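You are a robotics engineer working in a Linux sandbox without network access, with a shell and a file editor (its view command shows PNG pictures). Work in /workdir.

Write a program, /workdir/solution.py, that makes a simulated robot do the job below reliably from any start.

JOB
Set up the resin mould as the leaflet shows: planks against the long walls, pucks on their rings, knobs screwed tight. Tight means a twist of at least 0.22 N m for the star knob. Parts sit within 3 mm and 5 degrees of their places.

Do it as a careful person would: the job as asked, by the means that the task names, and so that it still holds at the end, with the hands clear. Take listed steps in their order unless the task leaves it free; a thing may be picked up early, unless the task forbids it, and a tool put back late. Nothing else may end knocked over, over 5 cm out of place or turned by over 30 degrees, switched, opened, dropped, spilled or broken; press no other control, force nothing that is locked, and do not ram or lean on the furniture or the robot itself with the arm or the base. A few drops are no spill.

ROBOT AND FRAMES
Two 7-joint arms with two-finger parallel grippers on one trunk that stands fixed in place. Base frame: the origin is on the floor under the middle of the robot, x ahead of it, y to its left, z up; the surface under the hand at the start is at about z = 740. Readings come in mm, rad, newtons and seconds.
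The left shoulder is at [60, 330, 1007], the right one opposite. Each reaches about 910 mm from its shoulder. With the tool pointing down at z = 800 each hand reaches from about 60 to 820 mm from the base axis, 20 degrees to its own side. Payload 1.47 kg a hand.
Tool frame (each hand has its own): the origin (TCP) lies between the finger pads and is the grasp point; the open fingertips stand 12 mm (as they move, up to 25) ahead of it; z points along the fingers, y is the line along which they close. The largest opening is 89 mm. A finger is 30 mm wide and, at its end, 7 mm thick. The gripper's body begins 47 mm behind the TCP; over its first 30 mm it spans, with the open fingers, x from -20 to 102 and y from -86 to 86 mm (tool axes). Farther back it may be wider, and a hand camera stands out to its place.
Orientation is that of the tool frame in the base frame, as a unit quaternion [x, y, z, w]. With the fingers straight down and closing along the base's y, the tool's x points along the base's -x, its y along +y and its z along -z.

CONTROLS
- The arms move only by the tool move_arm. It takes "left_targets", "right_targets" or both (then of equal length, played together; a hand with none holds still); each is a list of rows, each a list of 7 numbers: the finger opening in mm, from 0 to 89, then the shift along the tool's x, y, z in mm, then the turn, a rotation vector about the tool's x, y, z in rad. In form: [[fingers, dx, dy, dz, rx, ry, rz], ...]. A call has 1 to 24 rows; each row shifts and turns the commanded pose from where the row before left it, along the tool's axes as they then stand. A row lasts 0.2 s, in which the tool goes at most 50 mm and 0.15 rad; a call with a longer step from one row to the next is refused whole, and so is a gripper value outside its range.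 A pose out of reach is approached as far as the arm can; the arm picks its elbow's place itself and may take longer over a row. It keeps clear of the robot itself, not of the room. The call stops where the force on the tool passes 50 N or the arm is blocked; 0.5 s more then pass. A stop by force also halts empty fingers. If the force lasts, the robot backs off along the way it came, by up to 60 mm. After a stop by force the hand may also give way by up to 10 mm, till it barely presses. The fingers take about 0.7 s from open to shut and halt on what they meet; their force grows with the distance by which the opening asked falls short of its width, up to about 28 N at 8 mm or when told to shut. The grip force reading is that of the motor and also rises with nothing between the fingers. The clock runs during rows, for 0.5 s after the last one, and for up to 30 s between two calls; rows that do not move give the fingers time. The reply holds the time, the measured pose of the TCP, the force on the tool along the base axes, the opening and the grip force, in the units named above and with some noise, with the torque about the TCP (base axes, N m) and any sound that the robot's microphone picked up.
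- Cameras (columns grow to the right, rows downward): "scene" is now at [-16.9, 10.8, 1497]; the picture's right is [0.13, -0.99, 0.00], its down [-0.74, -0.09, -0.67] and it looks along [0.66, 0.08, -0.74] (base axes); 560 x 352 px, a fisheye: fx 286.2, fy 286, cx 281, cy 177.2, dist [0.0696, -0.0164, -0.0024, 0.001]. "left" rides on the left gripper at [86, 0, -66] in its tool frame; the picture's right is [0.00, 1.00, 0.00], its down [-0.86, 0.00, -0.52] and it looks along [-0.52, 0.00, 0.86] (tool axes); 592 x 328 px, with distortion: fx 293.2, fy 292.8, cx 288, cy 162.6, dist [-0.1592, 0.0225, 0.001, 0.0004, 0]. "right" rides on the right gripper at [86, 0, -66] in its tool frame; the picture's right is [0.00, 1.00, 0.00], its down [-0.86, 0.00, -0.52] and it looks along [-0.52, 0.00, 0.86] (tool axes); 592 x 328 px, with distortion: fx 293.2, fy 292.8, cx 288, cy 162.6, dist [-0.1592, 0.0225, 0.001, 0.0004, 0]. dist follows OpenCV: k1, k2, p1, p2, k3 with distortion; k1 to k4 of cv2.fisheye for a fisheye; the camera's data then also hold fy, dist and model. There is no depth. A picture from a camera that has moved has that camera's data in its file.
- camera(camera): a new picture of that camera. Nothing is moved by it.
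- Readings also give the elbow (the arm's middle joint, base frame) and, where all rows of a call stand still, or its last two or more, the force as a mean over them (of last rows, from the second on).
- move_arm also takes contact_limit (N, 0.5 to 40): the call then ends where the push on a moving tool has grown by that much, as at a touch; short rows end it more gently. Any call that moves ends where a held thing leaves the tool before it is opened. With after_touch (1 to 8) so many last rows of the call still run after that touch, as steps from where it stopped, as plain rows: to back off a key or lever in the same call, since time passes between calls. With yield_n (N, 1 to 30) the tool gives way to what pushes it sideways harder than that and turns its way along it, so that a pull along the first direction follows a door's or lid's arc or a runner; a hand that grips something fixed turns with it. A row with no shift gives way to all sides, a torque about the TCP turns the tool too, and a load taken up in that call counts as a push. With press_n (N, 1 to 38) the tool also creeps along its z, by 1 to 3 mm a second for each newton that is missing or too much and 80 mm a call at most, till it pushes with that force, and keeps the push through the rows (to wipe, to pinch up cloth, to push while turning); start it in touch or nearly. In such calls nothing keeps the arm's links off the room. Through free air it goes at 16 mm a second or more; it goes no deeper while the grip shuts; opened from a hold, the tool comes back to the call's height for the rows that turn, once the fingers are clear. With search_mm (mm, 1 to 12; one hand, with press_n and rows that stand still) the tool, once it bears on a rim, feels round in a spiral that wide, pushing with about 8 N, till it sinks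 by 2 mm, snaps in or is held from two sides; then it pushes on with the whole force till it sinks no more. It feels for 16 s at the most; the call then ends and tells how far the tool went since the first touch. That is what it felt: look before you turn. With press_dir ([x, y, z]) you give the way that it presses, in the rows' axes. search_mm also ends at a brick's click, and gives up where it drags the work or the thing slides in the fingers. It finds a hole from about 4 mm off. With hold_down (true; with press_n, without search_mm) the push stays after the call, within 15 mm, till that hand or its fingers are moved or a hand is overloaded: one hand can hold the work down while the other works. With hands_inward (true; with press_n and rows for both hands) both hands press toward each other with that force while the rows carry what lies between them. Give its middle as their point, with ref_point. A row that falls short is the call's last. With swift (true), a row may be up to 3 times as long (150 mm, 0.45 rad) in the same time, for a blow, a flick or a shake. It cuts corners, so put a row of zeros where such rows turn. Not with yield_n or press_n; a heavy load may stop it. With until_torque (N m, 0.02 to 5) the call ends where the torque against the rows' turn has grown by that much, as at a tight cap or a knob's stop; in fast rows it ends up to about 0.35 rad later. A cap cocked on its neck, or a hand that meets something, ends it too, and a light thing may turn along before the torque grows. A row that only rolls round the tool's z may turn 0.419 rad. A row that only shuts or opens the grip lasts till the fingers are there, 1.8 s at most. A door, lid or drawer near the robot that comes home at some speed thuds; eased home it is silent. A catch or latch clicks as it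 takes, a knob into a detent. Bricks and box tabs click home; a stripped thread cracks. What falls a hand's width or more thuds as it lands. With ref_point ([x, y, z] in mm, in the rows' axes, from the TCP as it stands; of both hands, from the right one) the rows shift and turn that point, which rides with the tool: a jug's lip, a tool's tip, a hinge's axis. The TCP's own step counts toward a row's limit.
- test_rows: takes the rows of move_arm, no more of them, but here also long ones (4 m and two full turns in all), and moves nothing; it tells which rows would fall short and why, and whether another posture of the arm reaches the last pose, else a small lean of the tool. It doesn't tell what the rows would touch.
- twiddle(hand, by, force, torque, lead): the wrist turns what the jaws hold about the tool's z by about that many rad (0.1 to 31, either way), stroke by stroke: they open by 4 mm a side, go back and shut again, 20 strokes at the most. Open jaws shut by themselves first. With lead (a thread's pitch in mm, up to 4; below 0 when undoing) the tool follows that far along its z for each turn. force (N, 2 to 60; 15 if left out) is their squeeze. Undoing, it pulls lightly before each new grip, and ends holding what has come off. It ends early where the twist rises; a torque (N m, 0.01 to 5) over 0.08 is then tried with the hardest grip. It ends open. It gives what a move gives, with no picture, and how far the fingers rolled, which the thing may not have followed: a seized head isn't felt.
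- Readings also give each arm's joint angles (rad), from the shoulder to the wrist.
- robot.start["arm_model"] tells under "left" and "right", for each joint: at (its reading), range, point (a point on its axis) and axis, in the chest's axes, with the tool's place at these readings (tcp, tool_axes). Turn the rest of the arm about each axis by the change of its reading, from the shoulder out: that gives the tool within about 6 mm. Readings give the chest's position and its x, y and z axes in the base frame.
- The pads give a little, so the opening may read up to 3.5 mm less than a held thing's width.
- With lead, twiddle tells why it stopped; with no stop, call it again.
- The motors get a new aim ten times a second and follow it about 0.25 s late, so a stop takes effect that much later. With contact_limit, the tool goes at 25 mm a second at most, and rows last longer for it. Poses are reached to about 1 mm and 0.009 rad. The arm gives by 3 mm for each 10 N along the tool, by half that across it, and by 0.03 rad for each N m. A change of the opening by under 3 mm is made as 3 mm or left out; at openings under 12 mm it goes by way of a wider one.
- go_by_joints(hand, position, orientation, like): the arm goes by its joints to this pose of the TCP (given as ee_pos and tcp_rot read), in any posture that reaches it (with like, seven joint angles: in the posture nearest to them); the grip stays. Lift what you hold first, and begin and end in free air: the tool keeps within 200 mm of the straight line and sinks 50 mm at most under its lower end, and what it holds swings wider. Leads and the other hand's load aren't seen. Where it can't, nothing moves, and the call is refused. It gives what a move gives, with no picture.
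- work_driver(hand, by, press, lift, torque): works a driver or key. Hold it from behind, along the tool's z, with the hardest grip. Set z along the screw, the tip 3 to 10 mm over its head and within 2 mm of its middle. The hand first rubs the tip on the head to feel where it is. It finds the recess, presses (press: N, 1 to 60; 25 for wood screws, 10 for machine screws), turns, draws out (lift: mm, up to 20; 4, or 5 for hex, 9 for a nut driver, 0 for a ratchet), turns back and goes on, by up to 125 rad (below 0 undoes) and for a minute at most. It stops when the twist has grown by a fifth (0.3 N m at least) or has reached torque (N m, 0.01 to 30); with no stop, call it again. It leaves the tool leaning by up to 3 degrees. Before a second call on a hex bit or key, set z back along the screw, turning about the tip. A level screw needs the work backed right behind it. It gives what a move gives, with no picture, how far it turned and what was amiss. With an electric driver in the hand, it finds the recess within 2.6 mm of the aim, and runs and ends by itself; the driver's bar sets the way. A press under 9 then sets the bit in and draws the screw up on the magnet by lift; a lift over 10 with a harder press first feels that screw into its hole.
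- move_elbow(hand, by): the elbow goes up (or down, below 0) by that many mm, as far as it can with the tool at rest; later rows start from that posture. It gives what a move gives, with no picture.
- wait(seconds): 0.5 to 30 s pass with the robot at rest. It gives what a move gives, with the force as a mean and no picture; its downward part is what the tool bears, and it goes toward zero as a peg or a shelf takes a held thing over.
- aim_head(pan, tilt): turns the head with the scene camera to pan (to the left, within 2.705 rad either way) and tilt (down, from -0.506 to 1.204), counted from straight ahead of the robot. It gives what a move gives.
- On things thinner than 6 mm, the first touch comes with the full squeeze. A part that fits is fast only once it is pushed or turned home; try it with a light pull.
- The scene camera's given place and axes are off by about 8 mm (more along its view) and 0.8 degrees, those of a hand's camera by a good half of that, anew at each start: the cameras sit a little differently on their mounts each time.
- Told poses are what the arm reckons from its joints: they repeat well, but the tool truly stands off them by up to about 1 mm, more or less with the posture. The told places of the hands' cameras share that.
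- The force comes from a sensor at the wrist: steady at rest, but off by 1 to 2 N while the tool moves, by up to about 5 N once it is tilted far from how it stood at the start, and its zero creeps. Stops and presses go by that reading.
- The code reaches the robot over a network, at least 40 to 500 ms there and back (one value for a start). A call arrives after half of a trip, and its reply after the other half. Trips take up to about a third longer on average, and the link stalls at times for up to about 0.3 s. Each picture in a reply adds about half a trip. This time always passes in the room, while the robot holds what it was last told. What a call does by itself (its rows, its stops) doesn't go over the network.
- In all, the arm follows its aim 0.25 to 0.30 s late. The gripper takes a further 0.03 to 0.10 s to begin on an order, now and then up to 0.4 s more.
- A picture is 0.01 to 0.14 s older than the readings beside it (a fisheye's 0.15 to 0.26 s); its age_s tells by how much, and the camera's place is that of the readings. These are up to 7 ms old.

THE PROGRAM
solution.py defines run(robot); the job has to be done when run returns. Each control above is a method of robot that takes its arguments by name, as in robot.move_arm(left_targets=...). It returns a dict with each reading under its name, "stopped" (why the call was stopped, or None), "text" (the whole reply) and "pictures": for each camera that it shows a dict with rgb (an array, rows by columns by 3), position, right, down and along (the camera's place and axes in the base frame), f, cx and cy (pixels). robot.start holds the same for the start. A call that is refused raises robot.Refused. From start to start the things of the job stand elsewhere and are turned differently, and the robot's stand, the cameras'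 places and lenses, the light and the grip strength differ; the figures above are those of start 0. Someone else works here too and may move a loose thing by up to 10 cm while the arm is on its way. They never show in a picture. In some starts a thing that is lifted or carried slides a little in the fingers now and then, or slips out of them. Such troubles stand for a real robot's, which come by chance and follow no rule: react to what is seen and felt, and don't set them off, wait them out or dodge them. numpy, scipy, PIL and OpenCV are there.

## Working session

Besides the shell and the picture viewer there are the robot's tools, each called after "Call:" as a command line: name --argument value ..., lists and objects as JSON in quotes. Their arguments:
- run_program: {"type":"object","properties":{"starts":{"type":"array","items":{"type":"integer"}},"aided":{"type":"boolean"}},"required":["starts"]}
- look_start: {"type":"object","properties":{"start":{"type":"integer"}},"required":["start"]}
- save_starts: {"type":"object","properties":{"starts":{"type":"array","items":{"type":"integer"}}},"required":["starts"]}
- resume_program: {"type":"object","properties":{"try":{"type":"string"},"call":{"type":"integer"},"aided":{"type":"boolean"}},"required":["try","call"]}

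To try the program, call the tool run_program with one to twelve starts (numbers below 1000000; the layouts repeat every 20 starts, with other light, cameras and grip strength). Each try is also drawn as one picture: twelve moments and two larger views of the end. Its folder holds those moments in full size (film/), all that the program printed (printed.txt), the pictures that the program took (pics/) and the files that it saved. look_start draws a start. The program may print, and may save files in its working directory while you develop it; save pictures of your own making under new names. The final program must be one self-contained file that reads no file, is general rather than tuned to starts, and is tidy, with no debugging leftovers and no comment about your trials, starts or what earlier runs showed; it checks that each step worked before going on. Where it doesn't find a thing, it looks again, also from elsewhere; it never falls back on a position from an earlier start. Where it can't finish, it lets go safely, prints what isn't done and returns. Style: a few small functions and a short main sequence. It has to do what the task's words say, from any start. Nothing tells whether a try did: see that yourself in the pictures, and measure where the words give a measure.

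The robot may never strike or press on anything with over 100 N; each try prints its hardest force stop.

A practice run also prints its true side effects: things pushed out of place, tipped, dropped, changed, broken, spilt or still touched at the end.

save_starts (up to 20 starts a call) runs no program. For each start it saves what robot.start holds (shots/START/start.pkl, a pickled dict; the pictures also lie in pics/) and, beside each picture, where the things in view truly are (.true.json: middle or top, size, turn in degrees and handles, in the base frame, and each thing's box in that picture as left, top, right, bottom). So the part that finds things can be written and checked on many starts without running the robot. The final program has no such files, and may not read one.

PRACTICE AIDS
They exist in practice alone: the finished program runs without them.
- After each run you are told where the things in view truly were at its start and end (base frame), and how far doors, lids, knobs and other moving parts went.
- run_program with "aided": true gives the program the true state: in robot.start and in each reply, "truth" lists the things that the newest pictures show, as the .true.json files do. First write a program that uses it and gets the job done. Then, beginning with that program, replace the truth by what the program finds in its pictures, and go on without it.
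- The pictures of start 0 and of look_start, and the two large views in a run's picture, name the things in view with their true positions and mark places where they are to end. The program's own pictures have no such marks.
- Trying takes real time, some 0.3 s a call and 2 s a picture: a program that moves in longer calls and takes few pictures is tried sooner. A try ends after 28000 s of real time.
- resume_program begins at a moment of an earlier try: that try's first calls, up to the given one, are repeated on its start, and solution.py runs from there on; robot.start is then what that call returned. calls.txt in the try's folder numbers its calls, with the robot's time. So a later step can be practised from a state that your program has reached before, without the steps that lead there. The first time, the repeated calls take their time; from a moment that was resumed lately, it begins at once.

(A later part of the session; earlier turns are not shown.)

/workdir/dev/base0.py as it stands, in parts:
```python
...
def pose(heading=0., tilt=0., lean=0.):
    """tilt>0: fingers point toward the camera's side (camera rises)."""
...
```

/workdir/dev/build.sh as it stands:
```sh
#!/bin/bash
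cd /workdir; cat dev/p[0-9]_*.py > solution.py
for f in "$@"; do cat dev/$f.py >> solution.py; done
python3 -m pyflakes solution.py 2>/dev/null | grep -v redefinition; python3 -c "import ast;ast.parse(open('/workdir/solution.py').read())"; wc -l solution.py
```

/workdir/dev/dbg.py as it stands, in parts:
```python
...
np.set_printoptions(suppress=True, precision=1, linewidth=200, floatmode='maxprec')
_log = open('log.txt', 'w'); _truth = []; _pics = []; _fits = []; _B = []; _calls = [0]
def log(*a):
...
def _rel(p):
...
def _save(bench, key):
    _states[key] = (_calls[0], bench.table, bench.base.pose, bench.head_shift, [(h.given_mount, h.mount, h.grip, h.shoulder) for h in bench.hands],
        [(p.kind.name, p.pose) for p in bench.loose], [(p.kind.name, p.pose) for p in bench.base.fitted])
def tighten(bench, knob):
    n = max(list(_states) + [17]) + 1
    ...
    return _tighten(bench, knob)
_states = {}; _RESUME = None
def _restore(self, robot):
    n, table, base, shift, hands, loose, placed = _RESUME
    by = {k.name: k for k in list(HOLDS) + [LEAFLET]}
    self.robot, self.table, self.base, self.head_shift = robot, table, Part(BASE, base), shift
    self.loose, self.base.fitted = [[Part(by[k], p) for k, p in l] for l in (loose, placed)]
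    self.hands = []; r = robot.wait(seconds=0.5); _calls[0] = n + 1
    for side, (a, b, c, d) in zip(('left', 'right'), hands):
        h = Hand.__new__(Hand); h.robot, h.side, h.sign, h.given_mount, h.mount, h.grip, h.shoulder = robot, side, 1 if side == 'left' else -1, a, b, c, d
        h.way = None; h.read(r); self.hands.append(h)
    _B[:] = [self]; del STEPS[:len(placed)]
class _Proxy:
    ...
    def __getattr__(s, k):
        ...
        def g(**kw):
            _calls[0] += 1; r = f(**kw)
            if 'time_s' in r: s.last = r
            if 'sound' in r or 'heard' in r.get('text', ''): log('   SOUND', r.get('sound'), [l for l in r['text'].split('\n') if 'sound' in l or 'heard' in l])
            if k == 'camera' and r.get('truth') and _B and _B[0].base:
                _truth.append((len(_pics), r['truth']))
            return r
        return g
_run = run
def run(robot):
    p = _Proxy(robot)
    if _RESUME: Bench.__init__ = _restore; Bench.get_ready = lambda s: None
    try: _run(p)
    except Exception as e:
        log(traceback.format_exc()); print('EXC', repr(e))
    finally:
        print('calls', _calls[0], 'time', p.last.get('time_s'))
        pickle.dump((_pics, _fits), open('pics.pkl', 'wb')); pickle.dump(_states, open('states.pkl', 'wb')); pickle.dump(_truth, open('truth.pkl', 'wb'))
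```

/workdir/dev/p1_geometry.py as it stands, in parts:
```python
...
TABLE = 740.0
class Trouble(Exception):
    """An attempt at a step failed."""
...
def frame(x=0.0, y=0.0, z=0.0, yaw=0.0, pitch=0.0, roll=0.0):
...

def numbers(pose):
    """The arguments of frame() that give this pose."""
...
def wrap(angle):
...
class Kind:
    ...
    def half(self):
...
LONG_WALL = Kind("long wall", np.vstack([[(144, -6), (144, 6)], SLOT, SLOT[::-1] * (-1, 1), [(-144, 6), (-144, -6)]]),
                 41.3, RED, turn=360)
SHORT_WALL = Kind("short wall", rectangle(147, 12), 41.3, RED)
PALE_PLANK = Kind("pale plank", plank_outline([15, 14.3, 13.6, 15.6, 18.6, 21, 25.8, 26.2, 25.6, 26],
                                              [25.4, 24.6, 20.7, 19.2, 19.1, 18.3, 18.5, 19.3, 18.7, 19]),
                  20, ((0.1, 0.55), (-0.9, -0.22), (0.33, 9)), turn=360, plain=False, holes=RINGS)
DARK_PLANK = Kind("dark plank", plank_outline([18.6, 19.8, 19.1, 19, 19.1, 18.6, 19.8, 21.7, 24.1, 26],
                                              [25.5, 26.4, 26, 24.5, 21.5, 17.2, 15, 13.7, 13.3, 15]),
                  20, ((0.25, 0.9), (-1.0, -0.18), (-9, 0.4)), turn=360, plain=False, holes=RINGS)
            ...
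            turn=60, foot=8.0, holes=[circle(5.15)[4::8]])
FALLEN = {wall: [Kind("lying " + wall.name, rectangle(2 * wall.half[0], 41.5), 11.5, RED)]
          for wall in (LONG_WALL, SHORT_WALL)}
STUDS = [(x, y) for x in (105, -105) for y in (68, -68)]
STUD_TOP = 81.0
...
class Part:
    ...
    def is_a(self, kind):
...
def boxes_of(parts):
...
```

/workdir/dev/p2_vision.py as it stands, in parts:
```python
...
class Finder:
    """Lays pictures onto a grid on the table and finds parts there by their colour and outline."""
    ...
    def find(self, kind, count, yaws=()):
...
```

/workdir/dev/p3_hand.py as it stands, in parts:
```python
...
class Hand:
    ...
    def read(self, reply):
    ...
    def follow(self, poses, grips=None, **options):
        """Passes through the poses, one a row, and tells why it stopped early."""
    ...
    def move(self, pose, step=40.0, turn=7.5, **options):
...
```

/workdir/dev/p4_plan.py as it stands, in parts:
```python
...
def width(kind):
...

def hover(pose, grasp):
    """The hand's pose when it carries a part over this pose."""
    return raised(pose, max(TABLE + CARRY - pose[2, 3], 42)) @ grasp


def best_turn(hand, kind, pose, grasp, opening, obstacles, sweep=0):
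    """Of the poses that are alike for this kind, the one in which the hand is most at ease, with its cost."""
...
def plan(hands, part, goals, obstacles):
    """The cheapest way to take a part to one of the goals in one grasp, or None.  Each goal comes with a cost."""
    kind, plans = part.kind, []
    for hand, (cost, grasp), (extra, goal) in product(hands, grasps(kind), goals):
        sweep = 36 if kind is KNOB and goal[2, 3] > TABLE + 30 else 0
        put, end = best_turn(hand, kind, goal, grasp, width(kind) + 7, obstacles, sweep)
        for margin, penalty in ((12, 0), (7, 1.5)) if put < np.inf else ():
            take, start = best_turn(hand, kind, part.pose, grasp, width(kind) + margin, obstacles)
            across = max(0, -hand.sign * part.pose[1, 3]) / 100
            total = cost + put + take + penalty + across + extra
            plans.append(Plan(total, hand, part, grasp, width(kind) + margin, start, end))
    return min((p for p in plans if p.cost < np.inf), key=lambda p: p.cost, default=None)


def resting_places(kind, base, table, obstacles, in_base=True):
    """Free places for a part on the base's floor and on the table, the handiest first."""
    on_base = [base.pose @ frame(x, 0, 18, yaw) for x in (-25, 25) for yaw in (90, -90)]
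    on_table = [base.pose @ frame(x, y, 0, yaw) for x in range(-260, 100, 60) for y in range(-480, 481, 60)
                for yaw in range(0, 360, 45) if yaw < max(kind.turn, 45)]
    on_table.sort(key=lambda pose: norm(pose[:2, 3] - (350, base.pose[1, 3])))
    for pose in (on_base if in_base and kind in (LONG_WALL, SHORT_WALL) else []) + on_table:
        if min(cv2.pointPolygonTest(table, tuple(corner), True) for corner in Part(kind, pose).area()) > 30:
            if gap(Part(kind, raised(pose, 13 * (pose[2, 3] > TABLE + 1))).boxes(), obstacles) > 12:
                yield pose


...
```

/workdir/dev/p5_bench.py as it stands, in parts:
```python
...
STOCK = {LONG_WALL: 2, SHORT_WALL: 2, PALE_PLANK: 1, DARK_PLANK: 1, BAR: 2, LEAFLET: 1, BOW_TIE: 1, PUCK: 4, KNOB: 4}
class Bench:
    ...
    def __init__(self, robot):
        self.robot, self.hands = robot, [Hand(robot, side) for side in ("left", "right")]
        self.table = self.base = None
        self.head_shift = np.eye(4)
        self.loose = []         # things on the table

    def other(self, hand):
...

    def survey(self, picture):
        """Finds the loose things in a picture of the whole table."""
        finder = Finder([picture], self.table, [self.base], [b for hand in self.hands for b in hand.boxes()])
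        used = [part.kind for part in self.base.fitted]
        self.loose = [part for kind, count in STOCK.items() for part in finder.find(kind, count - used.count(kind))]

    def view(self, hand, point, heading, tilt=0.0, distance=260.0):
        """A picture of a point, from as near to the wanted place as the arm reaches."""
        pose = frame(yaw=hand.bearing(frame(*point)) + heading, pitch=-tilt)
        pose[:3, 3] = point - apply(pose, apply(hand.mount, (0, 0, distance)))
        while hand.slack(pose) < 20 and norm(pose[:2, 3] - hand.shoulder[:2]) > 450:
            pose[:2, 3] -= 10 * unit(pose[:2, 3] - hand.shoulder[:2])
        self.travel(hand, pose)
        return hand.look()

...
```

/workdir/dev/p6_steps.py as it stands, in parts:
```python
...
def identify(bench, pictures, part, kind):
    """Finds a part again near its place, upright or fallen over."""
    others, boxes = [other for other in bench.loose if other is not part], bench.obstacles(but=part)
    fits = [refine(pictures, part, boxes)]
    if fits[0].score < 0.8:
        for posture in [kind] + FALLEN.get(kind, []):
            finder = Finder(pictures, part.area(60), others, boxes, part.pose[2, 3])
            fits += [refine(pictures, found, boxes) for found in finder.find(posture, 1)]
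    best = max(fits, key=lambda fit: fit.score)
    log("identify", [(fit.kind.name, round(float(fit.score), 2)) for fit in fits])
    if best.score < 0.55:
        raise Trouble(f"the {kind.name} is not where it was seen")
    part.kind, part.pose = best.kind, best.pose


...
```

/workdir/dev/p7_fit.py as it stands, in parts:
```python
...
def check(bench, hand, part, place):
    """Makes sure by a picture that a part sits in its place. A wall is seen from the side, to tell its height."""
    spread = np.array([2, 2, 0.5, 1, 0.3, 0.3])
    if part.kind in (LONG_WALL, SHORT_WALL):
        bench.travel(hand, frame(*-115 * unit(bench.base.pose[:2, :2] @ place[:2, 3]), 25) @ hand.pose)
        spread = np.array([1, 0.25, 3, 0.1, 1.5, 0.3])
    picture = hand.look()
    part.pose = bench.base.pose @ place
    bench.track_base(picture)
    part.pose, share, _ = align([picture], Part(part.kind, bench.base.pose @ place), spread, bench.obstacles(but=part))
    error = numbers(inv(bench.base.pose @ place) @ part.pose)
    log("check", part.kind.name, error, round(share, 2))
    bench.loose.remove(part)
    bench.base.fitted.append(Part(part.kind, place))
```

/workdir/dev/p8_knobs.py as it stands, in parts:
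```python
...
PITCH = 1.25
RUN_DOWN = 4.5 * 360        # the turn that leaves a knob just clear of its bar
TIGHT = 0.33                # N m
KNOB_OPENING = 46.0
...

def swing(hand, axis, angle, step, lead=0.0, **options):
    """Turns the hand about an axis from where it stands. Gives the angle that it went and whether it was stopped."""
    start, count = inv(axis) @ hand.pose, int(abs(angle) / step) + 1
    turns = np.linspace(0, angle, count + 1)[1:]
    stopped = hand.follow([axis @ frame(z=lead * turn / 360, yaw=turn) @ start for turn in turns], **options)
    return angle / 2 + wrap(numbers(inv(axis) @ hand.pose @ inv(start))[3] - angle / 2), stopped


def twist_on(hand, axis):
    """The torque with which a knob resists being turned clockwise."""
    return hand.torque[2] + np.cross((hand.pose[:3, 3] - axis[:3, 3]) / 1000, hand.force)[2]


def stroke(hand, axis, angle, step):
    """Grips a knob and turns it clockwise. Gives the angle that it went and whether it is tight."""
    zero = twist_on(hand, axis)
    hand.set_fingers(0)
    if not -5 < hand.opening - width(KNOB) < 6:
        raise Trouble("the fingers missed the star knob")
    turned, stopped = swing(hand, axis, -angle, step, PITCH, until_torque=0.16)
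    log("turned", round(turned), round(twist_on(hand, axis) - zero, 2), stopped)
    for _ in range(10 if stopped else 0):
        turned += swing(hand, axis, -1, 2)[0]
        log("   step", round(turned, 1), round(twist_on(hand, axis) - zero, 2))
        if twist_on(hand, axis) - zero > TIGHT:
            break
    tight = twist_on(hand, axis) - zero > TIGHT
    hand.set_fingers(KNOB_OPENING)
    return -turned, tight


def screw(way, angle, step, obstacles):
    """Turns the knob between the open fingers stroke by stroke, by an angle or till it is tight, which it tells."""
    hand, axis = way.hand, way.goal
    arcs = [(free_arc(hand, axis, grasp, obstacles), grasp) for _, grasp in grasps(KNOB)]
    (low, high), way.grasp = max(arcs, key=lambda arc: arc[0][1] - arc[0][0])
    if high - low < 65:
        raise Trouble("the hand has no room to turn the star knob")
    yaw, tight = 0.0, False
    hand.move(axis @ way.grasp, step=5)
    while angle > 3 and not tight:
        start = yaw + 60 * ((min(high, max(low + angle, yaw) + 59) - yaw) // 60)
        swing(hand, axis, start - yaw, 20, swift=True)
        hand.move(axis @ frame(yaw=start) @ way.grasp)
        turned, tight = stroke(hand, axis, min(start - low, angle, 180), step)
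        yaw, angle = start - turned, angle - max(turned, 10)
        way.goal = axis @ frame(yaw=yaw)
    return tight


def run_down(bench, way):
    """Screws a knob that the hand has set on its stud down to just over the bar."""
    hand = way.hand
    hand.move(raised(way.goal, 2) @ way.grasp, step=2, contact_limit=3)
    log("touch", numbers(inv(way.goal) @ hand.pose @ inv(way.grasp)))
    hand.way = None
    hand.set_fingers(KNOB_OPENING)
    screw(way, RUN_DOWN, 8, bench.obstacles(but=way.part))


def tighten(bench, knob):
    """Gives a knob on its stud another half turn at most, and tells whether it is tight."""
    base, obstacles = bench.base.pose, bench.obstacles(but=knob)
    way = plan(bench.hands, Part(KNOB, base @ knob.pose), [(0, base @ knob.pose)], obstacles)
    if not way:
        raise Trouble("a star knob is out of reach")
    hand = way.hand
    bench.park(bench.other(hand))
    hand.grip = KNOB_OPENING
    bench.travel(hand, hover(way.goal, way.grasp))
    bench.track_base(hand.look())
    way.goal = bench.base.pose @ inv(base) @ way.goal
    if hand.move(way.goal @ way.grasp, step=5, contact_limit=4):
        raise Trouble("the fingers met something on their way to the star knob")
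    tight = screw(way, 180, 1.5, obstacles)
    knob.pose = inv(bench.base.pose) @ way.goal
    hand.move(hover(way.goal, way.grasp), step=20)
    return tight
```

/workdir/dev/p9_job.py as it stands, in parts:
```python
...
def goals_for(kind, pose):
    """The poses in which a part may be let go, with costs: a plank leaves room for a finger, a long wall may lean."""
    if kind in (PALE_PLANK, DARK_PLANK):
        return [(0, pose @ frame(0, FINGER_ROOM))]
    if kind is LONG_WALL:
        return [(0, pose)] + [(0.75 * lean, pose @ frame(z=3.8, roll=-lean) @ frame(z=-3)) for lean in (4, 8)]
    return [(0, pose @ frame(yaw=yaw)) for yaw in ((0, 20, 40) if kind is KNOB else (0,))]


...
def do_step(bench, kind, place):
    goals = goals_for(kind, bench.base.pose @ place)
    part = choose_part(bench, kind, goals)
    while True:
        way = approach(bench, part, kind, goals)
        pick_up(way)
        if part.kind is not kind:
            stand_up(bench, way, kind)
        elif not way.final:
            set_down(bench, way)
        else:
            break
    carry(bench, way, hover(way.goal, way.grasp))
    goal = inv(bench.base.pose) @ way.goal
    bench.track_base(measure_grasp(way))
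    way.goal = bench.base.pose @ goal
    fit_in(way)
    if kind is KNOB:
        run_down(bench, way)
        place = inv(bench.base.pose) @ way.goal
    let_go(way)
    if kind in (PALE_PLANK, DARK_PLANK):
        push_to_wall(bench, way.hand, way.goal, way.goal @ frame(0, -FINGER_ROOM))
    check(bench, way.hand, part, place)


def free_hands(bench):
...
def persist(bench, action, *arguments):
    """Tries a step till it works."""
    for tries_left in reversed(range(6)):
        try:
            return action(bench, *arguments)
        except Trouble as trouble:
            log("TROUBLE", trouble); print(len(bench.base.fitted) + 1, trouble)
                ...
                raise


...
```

```bash
cd /workdir; python3 - <<'E'
def sub(f,*pairs):
    s=open(f).read()
    for a,b in zip(pairs[::2],pairs[1::2]):
        assert a in s,(f,a); s=s.replace(a,b)
    open(f,'w').write(s)
open('dev/sub.py','w').write('''def sub(f,*pairs):
    f='/workdir/dev/'+[n for n in __import__('os').listdir('/workdir/dev') if n.startswith(f) and n.endswith('.py')][0]
    s=open(f).read()
    for a,b in zip(pairs[::2],pairs[1::2]):
        assert a in s,(f,a); s=s.replace(a,b)
    open(f,'w').write(s)
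def between(f,a,b,new):
    f='/workdir/dev/'+[n for n in __import__('os').listdir('/workdir/dev') if n.startswith(f) and n.endswith('.py')][0]
    s=open(f).read(); i=s.index(a); j=s.index(b,i+1) if b else len(s)
    open(f,'w').write(s[:i]+new+s[j:])
''')
exec(open('dev/sub.py').read())
sub('p8','RUN_DOWN = 4.5 * 360','RUN_DOWN = 5.5 * 360','TIGHT = 0.33','TIGHT = 0.35')
between('p8','def swing(','def twist_on','''def swing(hand, axis, start, angle, step, lead=0.0, **options):
    """Turns the hand about an axis, on from a pose. Gives the angle that it went and whether it was stopped."""
    start, turns = inv(axis) @ start, np.linspace(0, angle, int(abs(angle) / step) + 2)[1:]
    poses = [axis @ frame(z=lead * turn / 360, yaw=turn) @ start for turn in turns]
    stopped = hand.follow(poses, swift=step > 8, **options)
    return angle / 2 + wrap(numbers(inv(axis) @ hand.pose @ inv(start))[3] - angle / 2), stopped


''')
sub('p8','swing(hand, axis, -angle, step, PITCH, until_torque=0.16)','swing(hand, axis, hand.pose, -angle, step, PITCH, until_torque=0.2)',
'''range(10 if stopped else 0):
        turned += swing(hand, axis, -1, 2)[0]''','''range(15 if stopped else 0):
        turned += swing(hand, axis, hand.pose, -1.2, 2)[0]''',
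'''        swing(hand, axis, start - yaw, 20, swift=True)
        hand.move(axis @ frame(yaw=start) @ way.grasp)
        turned, tight = stroke(hand, axis, min(start - low, angle, 180), step)''','''        swing(hand, axis, way.goal @ way.grasp, start - yaw, 22)
        turned, tight = stroke(hand, axis, min(start - low, angle), step)''',
'screw(way, RUN_DOWN, 8,','screw(way, RUN_DOWN, 20,','screw(way, 180, 1.5,','screw(way, 240, 2.5,','another half turn at most','two thirds of a turn at most')
sub('p4','''def hover(pose, grasp):''','''def leaned(pose, angle, pivot):
    """A wall's pose when it leans to one side about a line at this height."""
    return pose @ frame(z=pivot + abs(angle) / 10, roll=angle) @ frame(z=-pivot)


def hover(pose, grasp):''',
'''        for margin, penalty in ((12, 0), (7, 1.5)) if put < np.inf else ():
            take, start = best_turn(hand, kind, part.pose, grasp, width(kind) + margin, obstacles)
            across = max(0, -hand.sign * part.pose[1, 3]) / 100
            total = cost + put + take + penalty + across + extra
''','''        for margin, lean, penalty in takes if put < np.inf else ():
            take, start = best_turn(hand, kind, leaned(part.pose, lean, 28), grasp, width(kind) + margin, obstacles)
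            total = cost + put + take + penalty + extra + max(0, -hand.sign * part.pose[1, 3]) / 100
''','''    kind, plans = part.kind, []
''','''    kind, plans = part.kind, []
    takes = [(12, 0, 0), (7, 0, 1.5)] + ([(14, 9, 12), (14, -9, 12)] if kind in WALLS else [])
''','kind in (LONG_WALL, SHORT_WALL)','kind in WALLS')
sub('p1','''FALLEN = {wall''','''WALLS, PLANKS = (LONG_WALL, SHORT_WALL), (PALE_PLANK, DARK_PLANK)
FALLEN = {wall''','''RED)]
          for wall in (LONG_WALL, SHORT_WALL)}''','RED)] for wall in WALLS}')
sub('p9','pose @ frame(z=3.8, roll=-lean) @ frame(z=-3)','leaned(pose, -lean, 3)','kind in (PALE_PLANK, DARK_PLANK)','kind in PLANKS')
sub('p7','part.kind in (LONG_WALL, SHORT_WALL)','part.kind in WALLS','''    bench.loose.remove(part)
''','''    tipped = np.radians(abs(error[4])) * part.kind.half[0]
    if share < 0.45 or norm(error[:2]) > 2.4 or abs(error[3]) > 4 or error[2] + tipped > 4.8:
        raise Trouble(f"the {part.kind.name} doesn't sit in its place")
    bench.loose.remove(part)
''')
between('p5','    def survey','    def view','''    def survey(self, picture):
        """Finds the loose things on the table anew in a picture of all of it."""
        finder = Finder([picture], self.table, [self.base] + self.phantoms, boxes_of(self.hands))
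        self.loose = [part for part in self.loose if part.pose[2, 3] > TABLE + 5]
        for kind, count in STOCK.items():
            self.loose += finder.find(kind, count - sum(part.is_a(kind) for part in self.loose + self.base.fitted))

''')
sub('p5','''        self.loose = []         # things on the table
''','''        self.loose = []         # things that are not fitted
        self.phantoms = []      # what looked like a part from afar and wasn't there at a close look
''')
sub('p6','''    if best.score < 0.55:
''','''    if best.score < 0.55:
        bench.loose.remove(part)
        bench.phantoms.append(part)
''')
sub('p9','''    check(bench, way.hand, part, place)
''','''    check(bench, way.hand, part, place)
    bench.phantoms.clear()
''','''        hand.way = None
        hand.shift''','''        if hand.way and not way:
            log("LOST at", numbers(hand.pose))
            bench.loose.remove(hand.way.part)
        hand.way = None
        hand.shift''','except Trouble as trouble','except (Trouble, bench.robot.Refused) as trouble')
sub('dbg',"self.robot, self.table, self.base, self.head_shift = robot,","self.phantoms = []; self.robot, self.table, self.base, self.head_shift = robot,",
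'''                _truth.append((len(_pics), r['truth']))
''','''                _truth.append((len(_pics), r['truth']))
                for t in r['truth']:
                    if kw['camera'] == 'scene' and not any(u['name'] == t['name'] and norm(np.subtract(u['centre'], t['centre'])) < 4 and abs(u['tilt'] - t['tilt']) < 4 for u in _seen):
                        if _seen and len(_truth) > 1 and not any(u['name'] == t['name'] for u in _seen) + 0: pass
                        log('TRUE', t['name'], t['centre'], t['yaw'], 'tilt', t['tilt'], 'rel', _rel(frame(*t['centre']))[:3].round()) if len(_truth) > 13 else 0
                        _seen.append(t)
''',"_truth = [];","_truth = []; _seen = [];",
'''    try: _run(p)
''','''    try:
        _run(p)
        if EXPERIMENT: EXPERIMENT(_B[0])
''',"_states = {};","EXPERIMENT = None; _states = {};",
"        [(p.kind.name, p.pose) for p in bench.loose], [(p.kind.name, p.pose) for p in bench.base.fitted])\n","        [(p.kind.name, p.pose) for p in bench.loose], [(p.kind.name, p.pose) for p in bench.base.fitted])\n")
open('dev/xstrip.py','w').write('''
def EXPERIMENT(bench):
    global TIGHT
    if abs(bench.base.pose[1, 3] + 141) < 15:
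        TIGHT = 3.0
        log('EXPERIMENT')
        tighten(bench, bench.base.fitted[-1])
''')
E
sed -i 's/lean 0//' dev/t9.py; dev/build.sh dbg xstrip; python3 dev/t9.py 9 2 3 15
cat > dev/rep.sh <<'E'
#!/bin/bash
# compact report of runs
for d in /workdir/runs/$1*; do echo "== $(basename $d)"; python3 - $d <<'P'
import sys,re
out='';prev=None
for l in open(sys.argv[1]+'/log.txt'):
    w=l.replace('[',' ').replace(']',' ').split()
    if l.startswith('STEP'):
        if w[1]!=prev: out+=' |'+w[1]
        prev=w[1]
    elif l.startswith('check'):
        v=[float(x) for x in w[-7:]]; out+=' (%.1f %.1f %.1f s%.2f)'%(v[0],v[1],v[2],v[6]) if max(map(abs,v[:3]))>1.5 or v[6]<0.65 else ''
    elif l.startswith('TROUBLE'): out+='\n   T:'+l[8:60].strip(); show=3
    elif l.startswith('LOST'): out+=' LOST@%d,%d,%d'%tuple(float(x) for x in w[2:5])
    elif l.startswith('TRUE') and ('tilt 0' not in l or (locals().get('show',0)>0)): out+=' {'+re.sub(r'\.0|, ',lambda m:'' if m.group()=='.0' else ',',l[5:l.index('rel')]).strip()+'}'
    elif l.startswith('identify') : show=0
    elif 'SOUND' in l: out+=' '+l.split('heard')[-1].strip()[:25]
    elif l.startswith('   step'): last=w[2]
    elif l.startswith('turned') and w[3]!='None': out+=' stop%s'%w[1]
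    elif l.startswith('  way') and l.strip().endswith('False'): out+=' relay' if not out.endswith('relay') else ''
print(out)
P
done
E
chmod +x dev/rep.sh
```

```text
1273 solution.py
9 [640.   8.] r4/10 l0/0 r3/18 r0/0 l0/18 l0/13 r0/6 l1/4 r0/4 l0/3 l0/3 r0/6 r0/1 l2/3:140 r2/2:150 r0/0:275 r0/2:275
2 [694.  57.] [l0/17 [-25.   0.  18.  90.] l3/16L8 2s] l0/0 [r0/4 [-200. -120.    0.  135.] l1/3 1s] r1/1 [l2/25 [-200.  360.    0.   90.] l3/20 0s] l1/14 [r0/9 [-200. -300.    0.   -0.] l1/8 0s] l1/4 l2/5 l0/3 l0/3 [r1/4 [-200.  120.    0.   90.] l1/1 1s] r0/3 l3/6:110 r3/10:90 l0/1:275 r0/0:275
3 [643.  11.] r4/10 l0/0 [r0/5 [-25.   0.  18.  90.] l0/0 1s] r0/0 l1/15 l1/14 r0/4 l1/4 r1/4 l0/3 l0/4 r0/7 r1/1 l2/3:140 r2/3:145 r0/0:275 r0/2:275
15 [690.   6.] r4/30L4 l0/0 r4/6 r0/0 l2/24 l0/15 r1/6 l2/5 r1/6 l0/3 r0/4 r2/13 r1/2 l3/8:95 r3/4:110 r0/1:275 r0/0:275
24.85500693321228
```

Call:
run_program --starts '[2,7,9,15]' --aided true

```text
start 2: the program ran to its end; ended at 398 s after 216 calls; force stops 0; side effects: none; picture: runs/020_start2/film.png
truly, at the start (base frame, mm): long mould wall middle [692.0, 262.0, 761.0], turned -6.0 degrees; short mould wall middle [717.0, -283.0, 761.0], turned 7.0 degrees; clamp bar middle [715.0, -161.0, 747.0], turned 1.0 degrees; long mould wall middle [712.0, 331.0, 761.0], turned -4.0 degrees; short mould wall middle [690.0, -411.0, 761.0], turned -38.0 degrees; clamp bar middle [652.0, -236.0, 747.0], turned 0.0 degrees; pale oak plank middle [736.0, 408.0, 750.0], turned -6.0 degrees; dark oak plank middle [770.0, 534.0, 750.0], turned -10.0 degrees; bow tie middle [497.0, -296.0, 748.0], turned -90.0 degrees; pressure puck middle [504.0, 233.0, 748.0], turned -112.0 degrees; pressure puck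 middle [521.0, 172.0, 748.0], turned -92.0 degrees; pressure puck middle [508.0, 119.0, 748.0], turned -92.0 degrees; pressure puck middle [493.0, 66.0, 748.0], turned 159.0 degrees; star knob middle [517.0, -1.0, 750.0], turned -95.0 degrees; star knob middle [466.0, -85.0, 750.0], turned -76.0 degrees; star knob middle [514.0, -153.0, 750.0], turned -39.0 degrees
truly, at the end (base frame, mm): long mould wall middle [767.0, 48.0, 773.0], turned 84.0 degrees; short mould wall middle [532.0, 91.0, 746.0], turned 78.0 degrees; clamp bar middle [715.0, -161.0, 747.0], turned 1.0 degrees; long mould wall middle [616.0, 64.0, 773.0], turned -96.0 degrees; short mould wall middle [690.0, -411.0, 761.0], turned -38.0 degrees; clamp bar middle [652.0, -236.0, 747.0], turned 0.0 degrees; pale oak plank middle [736.0, 408.0, 750.0], turned -6.0 degrees; dark oak plank middle [770.0, 534.0, 750.0], turned -10.0 degrees; bow tie middle [497.0, -296.0, 748.0], turned -90.0 degrees; pressure puck middle [504.0, 233.0, 748.0], turned -112.0 degrees; pressure puck middle [515.0, 175.0, 748.0], turned -92.0 degrees; pressure puck middle [497.0, 121.0, 748.0], turned -84.0 degrees; pressure puck middle [492.0, 67.0, 748.0], turned 159.0 degrees; star knob middle [506.0, -18.0, 750.0], turned -83.0 degrees; star knob middle [466.0, -85.0, 750.0], turned -76.0 degrees; star knob middle [501.0, -176.0, 754.0], turned -20.0 degrees
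3 the short wall slipped out
3 no way to take the lying short wall to its place
3 no way to take the lying short wall to its place
3 no way to take the lying short wall to its place
3 no way to take the lying short wall to its place
3 no way to take the lying short wall to its place
EXC Trouble('no way to take the lying short wall to its place')
calls 216 time 398.1

start 7: the program ran to its end; ended at 1714 s after 1020 calls; force stops 0; side effects: none; picture: runs/020_start7/film.png
truly, at the start (base frame, mm): long mould wall middle [492.0, 62.0, 761.0], turned -6.0 degrees; short mould wall middle [508.0, -473.0, 761.0], turned -13.0 degrees; clamp bar middle [444.0, -358.0, 747.0], turned 2.0 degrees; long mould wall middle [523.0, 122.0, 761.0], turned -4.0 degrees; short mould wall middle [447.0, -587.0, 761.0], turned 76.0 degrees; clamp bar middle [501.0, -404.0, 747.0], turned 0.0 degrees; pale oak plank middle [488.0, 185.0, 750.0], turned -1.0 degrees; dark oak plank middle [575.0, 325.0, 750.0], turned -168.0 degrees; bow tie middle [296.0, -496.0, 748.0], turned 52.0 degrees; pressure puck middle [314.0, 47.0, 748.0], turned -119.0 degrees; pressure puck middle [319.0, -89.0, 748.0], turned -102.0 degrees; pressure puck middle [318.0, -35.0, 748.0], turned 69.0 degrees; pressure puck middle [284.0, -140.0, 748.0], turned -115.0 degrees; star knob middle [277.0, -219.0, 750.0], turned -125.0 degrees; star knob middle [293.0, -286.0, 750.0], turned -76.0 degrees; star knob middle [281.0, -349.0, 750.0], turned -56.0 degrees
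truly, at the end (base frame, mm): long mould wall middle [416.0, -136.0, 773.0], turned -96.0 degrees; short mould wall middle [505.0, -19.0, 773.0], turned -6.0 degrees; clamp bar middle [484.0, -212.0, 802.0], turned -6.0 degrees; long mould wall middle [567.0, -153.0, 773.0], turned 84.0 degrees; short mould wall middle [478.0, -270.0, 773.0], turned 174.0 degrees; clamp bar middle [499.0, -77.0, 802.0], turned -7.0 degrees; pale oak plank middle [450.0, -140.0, 768.0], turned -96.0 degrees; dark oak plank middle [535.0, -149.0, 768.0], turned 84.0 degrees; bow tie middle [492.0, -145.0, 778.0], turned 84.0 degrees; pressure puck middle [534.0, -218.0, 786.0], turned -179.0 degrees; pressure puck middle [451.0, -72.0, 786.0], turned -59.0 degrees; pressure puck middle [549.0, -82.0, 786.0], turned 122.0 degrees; pressure puck middle [435.0, -208.0, 786.0], turned -63.0 degrees; star knob middle [603.0, -88.0, 819.0], turned 3.0 degrees; star knob middle [394.0, -66.0, 819.0], turned -46.0 degrees; star knob middle [380.0, -201.0, 819.0], turned -67.0 degrees
12 the fingers missed the clamp bar
calls 1020 time 1713.6

start 9: the program ran to its end; ended at 994 s after 525 calls; force stops 0; side effects: none; picture: runs/020_start9/film.png
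truly, at the start (base frame, mm): long mould wall middle [642.0, 212.0, 761.0], turned -6.0 degrees; short mould wall middle [621.0, -332.0, 761.0], turned 1.0 degrees; clamp bar middle [609.0, -202.0, 747.0], turned -6.0 degrees; long mould wall middle [660.0, 267.0, 761.0], turned -3.0 degrees; short mould wall middle [792.0, -383.0, 761.0], turned -85.0 degrees; clamp bar middle [623.0, -271.0, 747.0], turned 3.0 degrees; pale oak plank middle [654.0, 329.0, 750.0], turned -6.0 degrees; dark oak plank middle [599.0, 446.0, 750.0], turned -21.0 degrees; bow tie middle [437.0, -429.0, 748.0], turned -41.0 degrees; pressure puck middle [460.0, 182.0, 748.0], turned -103.0 degrees; pressure puck middle [453.0, 119.0, 748.0], turned -85.0 degrees; pressure puck middle [454.0, 59.0, 748.0], turned 132.0 degrees; pressure puck middle [448.0, 1.0, 748.0], turned -90.0 degrees; star knob middle [442.0, -61.0, 750.0], turned -116.0 degrees; star knob middle [461.0, -132.0, 750.0], turned -74.0 degrees; star knob middle [426.0, -192.0, 750.0], turned -5.0 degrees
truly, at the end (base frame, mm): long mould wall middle [717.0, -2.0, 773.0], turned 84.0 degrees; short mould wall middle [628.0, -120.0, 773.0], turned -6.0 degrees; clamp bar middle [635.0, -61.0, 802.0], turned -6.0 degrees; long mould wall middle [565.0, 14.0, 773.0], turned -96.0 degrees; short mould wall middle [654.0, 131.0, 773.0], turned -6.0 degrees; clamp bar middle [648.0, 74.0, 802.0], turned 174.0 degrees; pale oak plank middle [598.0, 10.0, 768.0], turned -96.0 degrees; dark oak plank middle [685.0, 1.0, 768.0], turned 84.0 degrees; bow tie middle [642.0, 5.0, 778.0], turned -96.0 degrees; pressure puck middle [585.0, -58.0, 786.0], turned -91.0 degrees; pressure puck middle [684.0, -67.0, 786.0],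 turned 84.0 degrees; star knob middle [443.0, -61.0, 750.0], turned -116.0 degrees; star knob middle [461.0, -133.0, 750.0], turned -73.0 degrees; star knob middle [426.0, -192.0, 750.0], turned -5.0 degrees; star knob middle [414.0, -275.0, 750.0], turned 31.0 degrees; mould base middle [641.0, 6.0, 780.0], turned -96.0 degrees
14 the star knob is not where it was seen
14 the star knob is not in the fingers as it should be
14 the star knob is not in the fingers as it should be
14 the star knob is not in the fingers as it should be
14 the star knob is not in the fingers as it should be
14 the star knob is not in the fingers as it should be
EXC Trouble('the star knob is not in the fingers as it should be')
calls 525 time 993.8

start 15: the program ran to its end; ended at 1220 s after 677 calls; force stops 0; side effects: none; picture: runs/020_start15/film.png
truly, at the start (base frame, mm): long mould wall middle [692.0, 212.0, 761.0], turned -6.0 degrees; short mould wall middle [676.0, -317.0, 761.0], turned 4.0 degrees; clamp bar middle [623.0, -193.0, 747.0], turned -1.0 degrees; long mould wall middle [691.0, 269.0, 761.0], turned -3.0 degrees; short mould wall middle [637.0, -480.0, 761.0], turned -108.0 degrees; clamp bar middle [709.0, -264.0, 747.0], turned -6.0 degrees; pale oak plank middle [655.0, 336.0, 750.0], turned 5.0 degrees; dark oak plank middle [637.0, 487.0, 750.0], turned -34.0 degrees; bow tie middle [521.0, -371.0, 748.0], turned -2.0 degrees; pressure puck middle [506.0, 214.0, 748.0], turned -13.0 degrees; pressure puck middle [490.0, 133.0, 748.0], turned -95.0 degrees; pressure puck middle [494.0, 54.0, 748.0], turned 23.0 degrees; pressure puck middle [487.0, -6.0, 748.0], turned -113.0 degrees; star knob middle [513.0, -82.0, 750.0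], turned -113.0 degrees; star knob middle [448.0, -68.0, 750.0], turned 134.0 degrees; star knob middle [457.0, -190.0, 750.0], turned -57.0 degrees
truly, at the end (base frame, mm): long mould wall middle [756.0, -3.0, 773.0], turned 85.0 degrees; short mould wall middle [668.0, -122.0, 773.0], turned -5.0 degrees; clamp bar middle [686.0, 71.0, 802.0], turned -5.0 degrees; long mould wall middle [604.0, 11.0, 773.0], turned -95.0 degrees; short mould wall middle [691.0, 130.0, 773.0], turned 175.0 degrees; clamp bar middle [674.0, -63.0, 802.0], turned -5.0 degrees; pale oak plank middle [637.0, 8.0, 768.0], turned -95.0 degrees; dark oak plank middle [723.0, 1.0, 768.0], turned 85.0 degrees; bow tie middle [680.0, 5.0, 778.0], turned 85.0 degrees; pressure puck middle [624.0, -59.0, 786.0], turned -151.0 degrees; pressure puck middle [721.0, -66.0, 786.0], turned -74.0 degrees; star knob middle [513.0, -83.0, 750.0], turned -112.0 degrees; star knob middle [446.0, -70.0, 750.0], turned 128.0 degrees; star knob middle [457.0, -190.0, 750.0], turned -57.0 degrees; star knob middle [525.0, -255.0, 750.0], turned -62.0 degrees; mould base middle [680.0, 4.0, 780.0], turned -95.0 degrees
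2 the base is not where it was
2 the base is not where it was
2 the base is not where it was
14 the star knob doesn't go in
14 the star knob keeps changing its place
14 the star knob doesn't go in
14 the star knob doesn't go in
14 the star knob doesn't go in
14 the star knob doesn't go in
EXC Trouble("the star knob doesn't go in")
calls 677 time 1220.2
```

```bash
cd /workdir; ls -ld --time-style=full-iso runs/020* | awk '{print $7,$9}'; dev/rep.sh 020 | cut -c1-420; sed -n '/^EXPERIMENT/,$p' runs/020_start7/log.txt | grep "step\|turned\|SOUND\|Trouble" | tr -s ' ' | tr '\n' '|' | cut -c1-1500
```

```text
10:30:11.264148335 runs/020_start15
10:08:40.928206282 runs/020_start2
11:00:05.924067739 runs/020_start7
10:22:12.804169822 runs/020_start9
== 020_start15
 |1 relay |2
   T:the base is not where it was
   T:the base is not where it was
   T:the base is not where it was |3 |4 |5 |6 |7 |8 |9 |10 |11 |12 |13 |14
   T:the star knob doesn't go in {long mould wall [763,-1,773] 85 tilt 0} {clamp bar [695,74,802] -5 tilt 0} {short mould wall [700,132,773] 175 tilt 0} {dark oak plank [731,3,768] 85 tilt 0} {pressure puck [645,78,786] 3 tilt 0} {pressure puck [745,68,786] 124 tilt 0}
   T:the star knob keeps changing its place
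   T:the star knob doesn't go in {long mould wall [760,2,773] 86 tilt 0} {clamp bar [690,76,802] -4 tilt 0} {long mould wall [609,14,773] -94 tilt 0} {short mould wall [695,134,773] 175 tilt 0} {clamp bar [679,-60,802] -4 tilt 0} {pale oak plank [642,12,768] -94 tilt 0} {dark oak plank [728,6,768] 85 tilt 0} {bow tie [685,9,778] 85 tilt 0} {pressure puck [641,79,786] 4 tilt 0} {pressure puck [630,-54,786] -151 tilt 0
   T:the star knob doesn't go in {short mould wall [674,-118,773] -5 tilt 0}
   T:the star knob doesn't go in {short mould wall [691,134,773] 176 tilt 0} {dark oak plank [724,5,768] 86 tilt 0} {pressure puck [626,-56,786] -150 tilt 0} {pressure puck [737,69,786] 127 tilt 0}
   T:the star knob doesn't go in
== 020_start2
 |1 relay |2 |3 relay
   T:the short wall slipped out LOST@557,109,886 {short mould wall [532,91,746] 78 tilt 90} {pressure puck [515,175,748] -92 tilt 0} {pressure puck [497,121,748] -84 tilt 0} {star knob [506,-18,750] -83 tilt 0} {star knob [501,-176,754] -20 tilt 49}
   T:no way to take the lying short wall to its place
   T:no way to take the lying short wall to its place
   T:no way to take the lying short wall to its place
   T:no way to take the lying short wall to its place
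   T:no way to take the lying short wall to its place
== 020_start7
 |1 |2 |3 |4 |5 |6 |7 |8 |9 |10 (2.1 -0.3 0.2 s0.70) |11 (1.8 -0.6 0.2 s0.77) |12
   T:the fingers missed the clamp bar {clamp bar [459,-477,747] -1 tilt 0} |13 |14 |15 |16 |17 |18 stop-150 stop-9 |19 stop-145 |20 |21 stop-182 |22 stop-53 |23 stop0 stop0 stop-24 stop0 stop-1 stop-6 stop0 stop-1 stop-7 stop0 stop-1 stop-8
== 020_start9
 |1 |2 |3 |4 |5 |6 |7 |8 (1.0 -0.7 0.2 s0.62) |9 |10 (1.7 -0.0 0.2 s0.59) |11 (1.3 -0.3 0.2 s0.64) |12 |13 |14
   T:the star knob is not where it was seen {star knob [414,-275,750] 31 tilt 0}
   T:the star knob is not in the fingers as it should be
   T:the star knob is not in the fingers as it should be
   T:the star knob is not in the fingers as it should be
   T:the star knob is not in the fingers as it should be
   T:the star knob is not in the fingers as it should be
turned 0 0.03 stopped in row 2 (right hand): the torque grew by the amount asked; the commanded pose is now the measured one| step 0.1 0.78| step -1.1 0.81| step -2.3 0.78| step -3.6 0.8| step -4.8 0.72| step -5.8 0.72| step -7.1 0.71| step -8.6 0.63| step -9.4 0.61| step -10.8 0.65| step -12.0 0.63| step -13.2 0.62| step -14.4 0.57| step -15.8 0.57| step -17.0 0.55|turned 0 -0.09 stopped in row 2 (right hand): the torque grew by the amount asked; the commanded pose is now the measured one| step -0.4 0.43| step -1.5 0.49| step -2.7 0.49| step -3.9 0.46| step -5.3 0.46| step -6.6 0.45| step -7.6 0.42| step -9.3 0.35| step -10.1 0.37| step -11.2 0.36| step -12.9 0.33| step -13.8 0.3| step -15.2 0.29| step -16.3 0.23| step -17.4 0.24|turned -24 -0.15 stopped in row 12 (right hand): the torque grew by the amount asked; the commanded pose is now the measured one| step -24.3 0.26| step -24.9 0.7| step -26.1 0.81|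 step -27.3 0.8| step -28.5 0.76| step -29.9 0.72| step -30.8 0.72| step -32.3 0.71| step -33.3 0.65| step -34.8 0.67| step -35.8 0.61| step -36.9 0.62| step -38.2 0.62| step -39.4 0.58| step -40.8 0.57|turned 0 0.02 stopped in row 2 (right hand): the torque grew by the amount asked; the commanded pose is now the measured one| step -0.2 0.52| step -1.5 0.55| step -2.6 0.53| step -4.1 0.5| step -5.2 0.46| step -6.5 0.47| step -7.6 0.45| step -8.9 0.41| step -9.9 0.42| step -11.4 0.36| step -12.4 0.34| step -13.9 0.32| step -14.9 0.31| step -16.1 0.31| step -17.6 0.28|turned 
```

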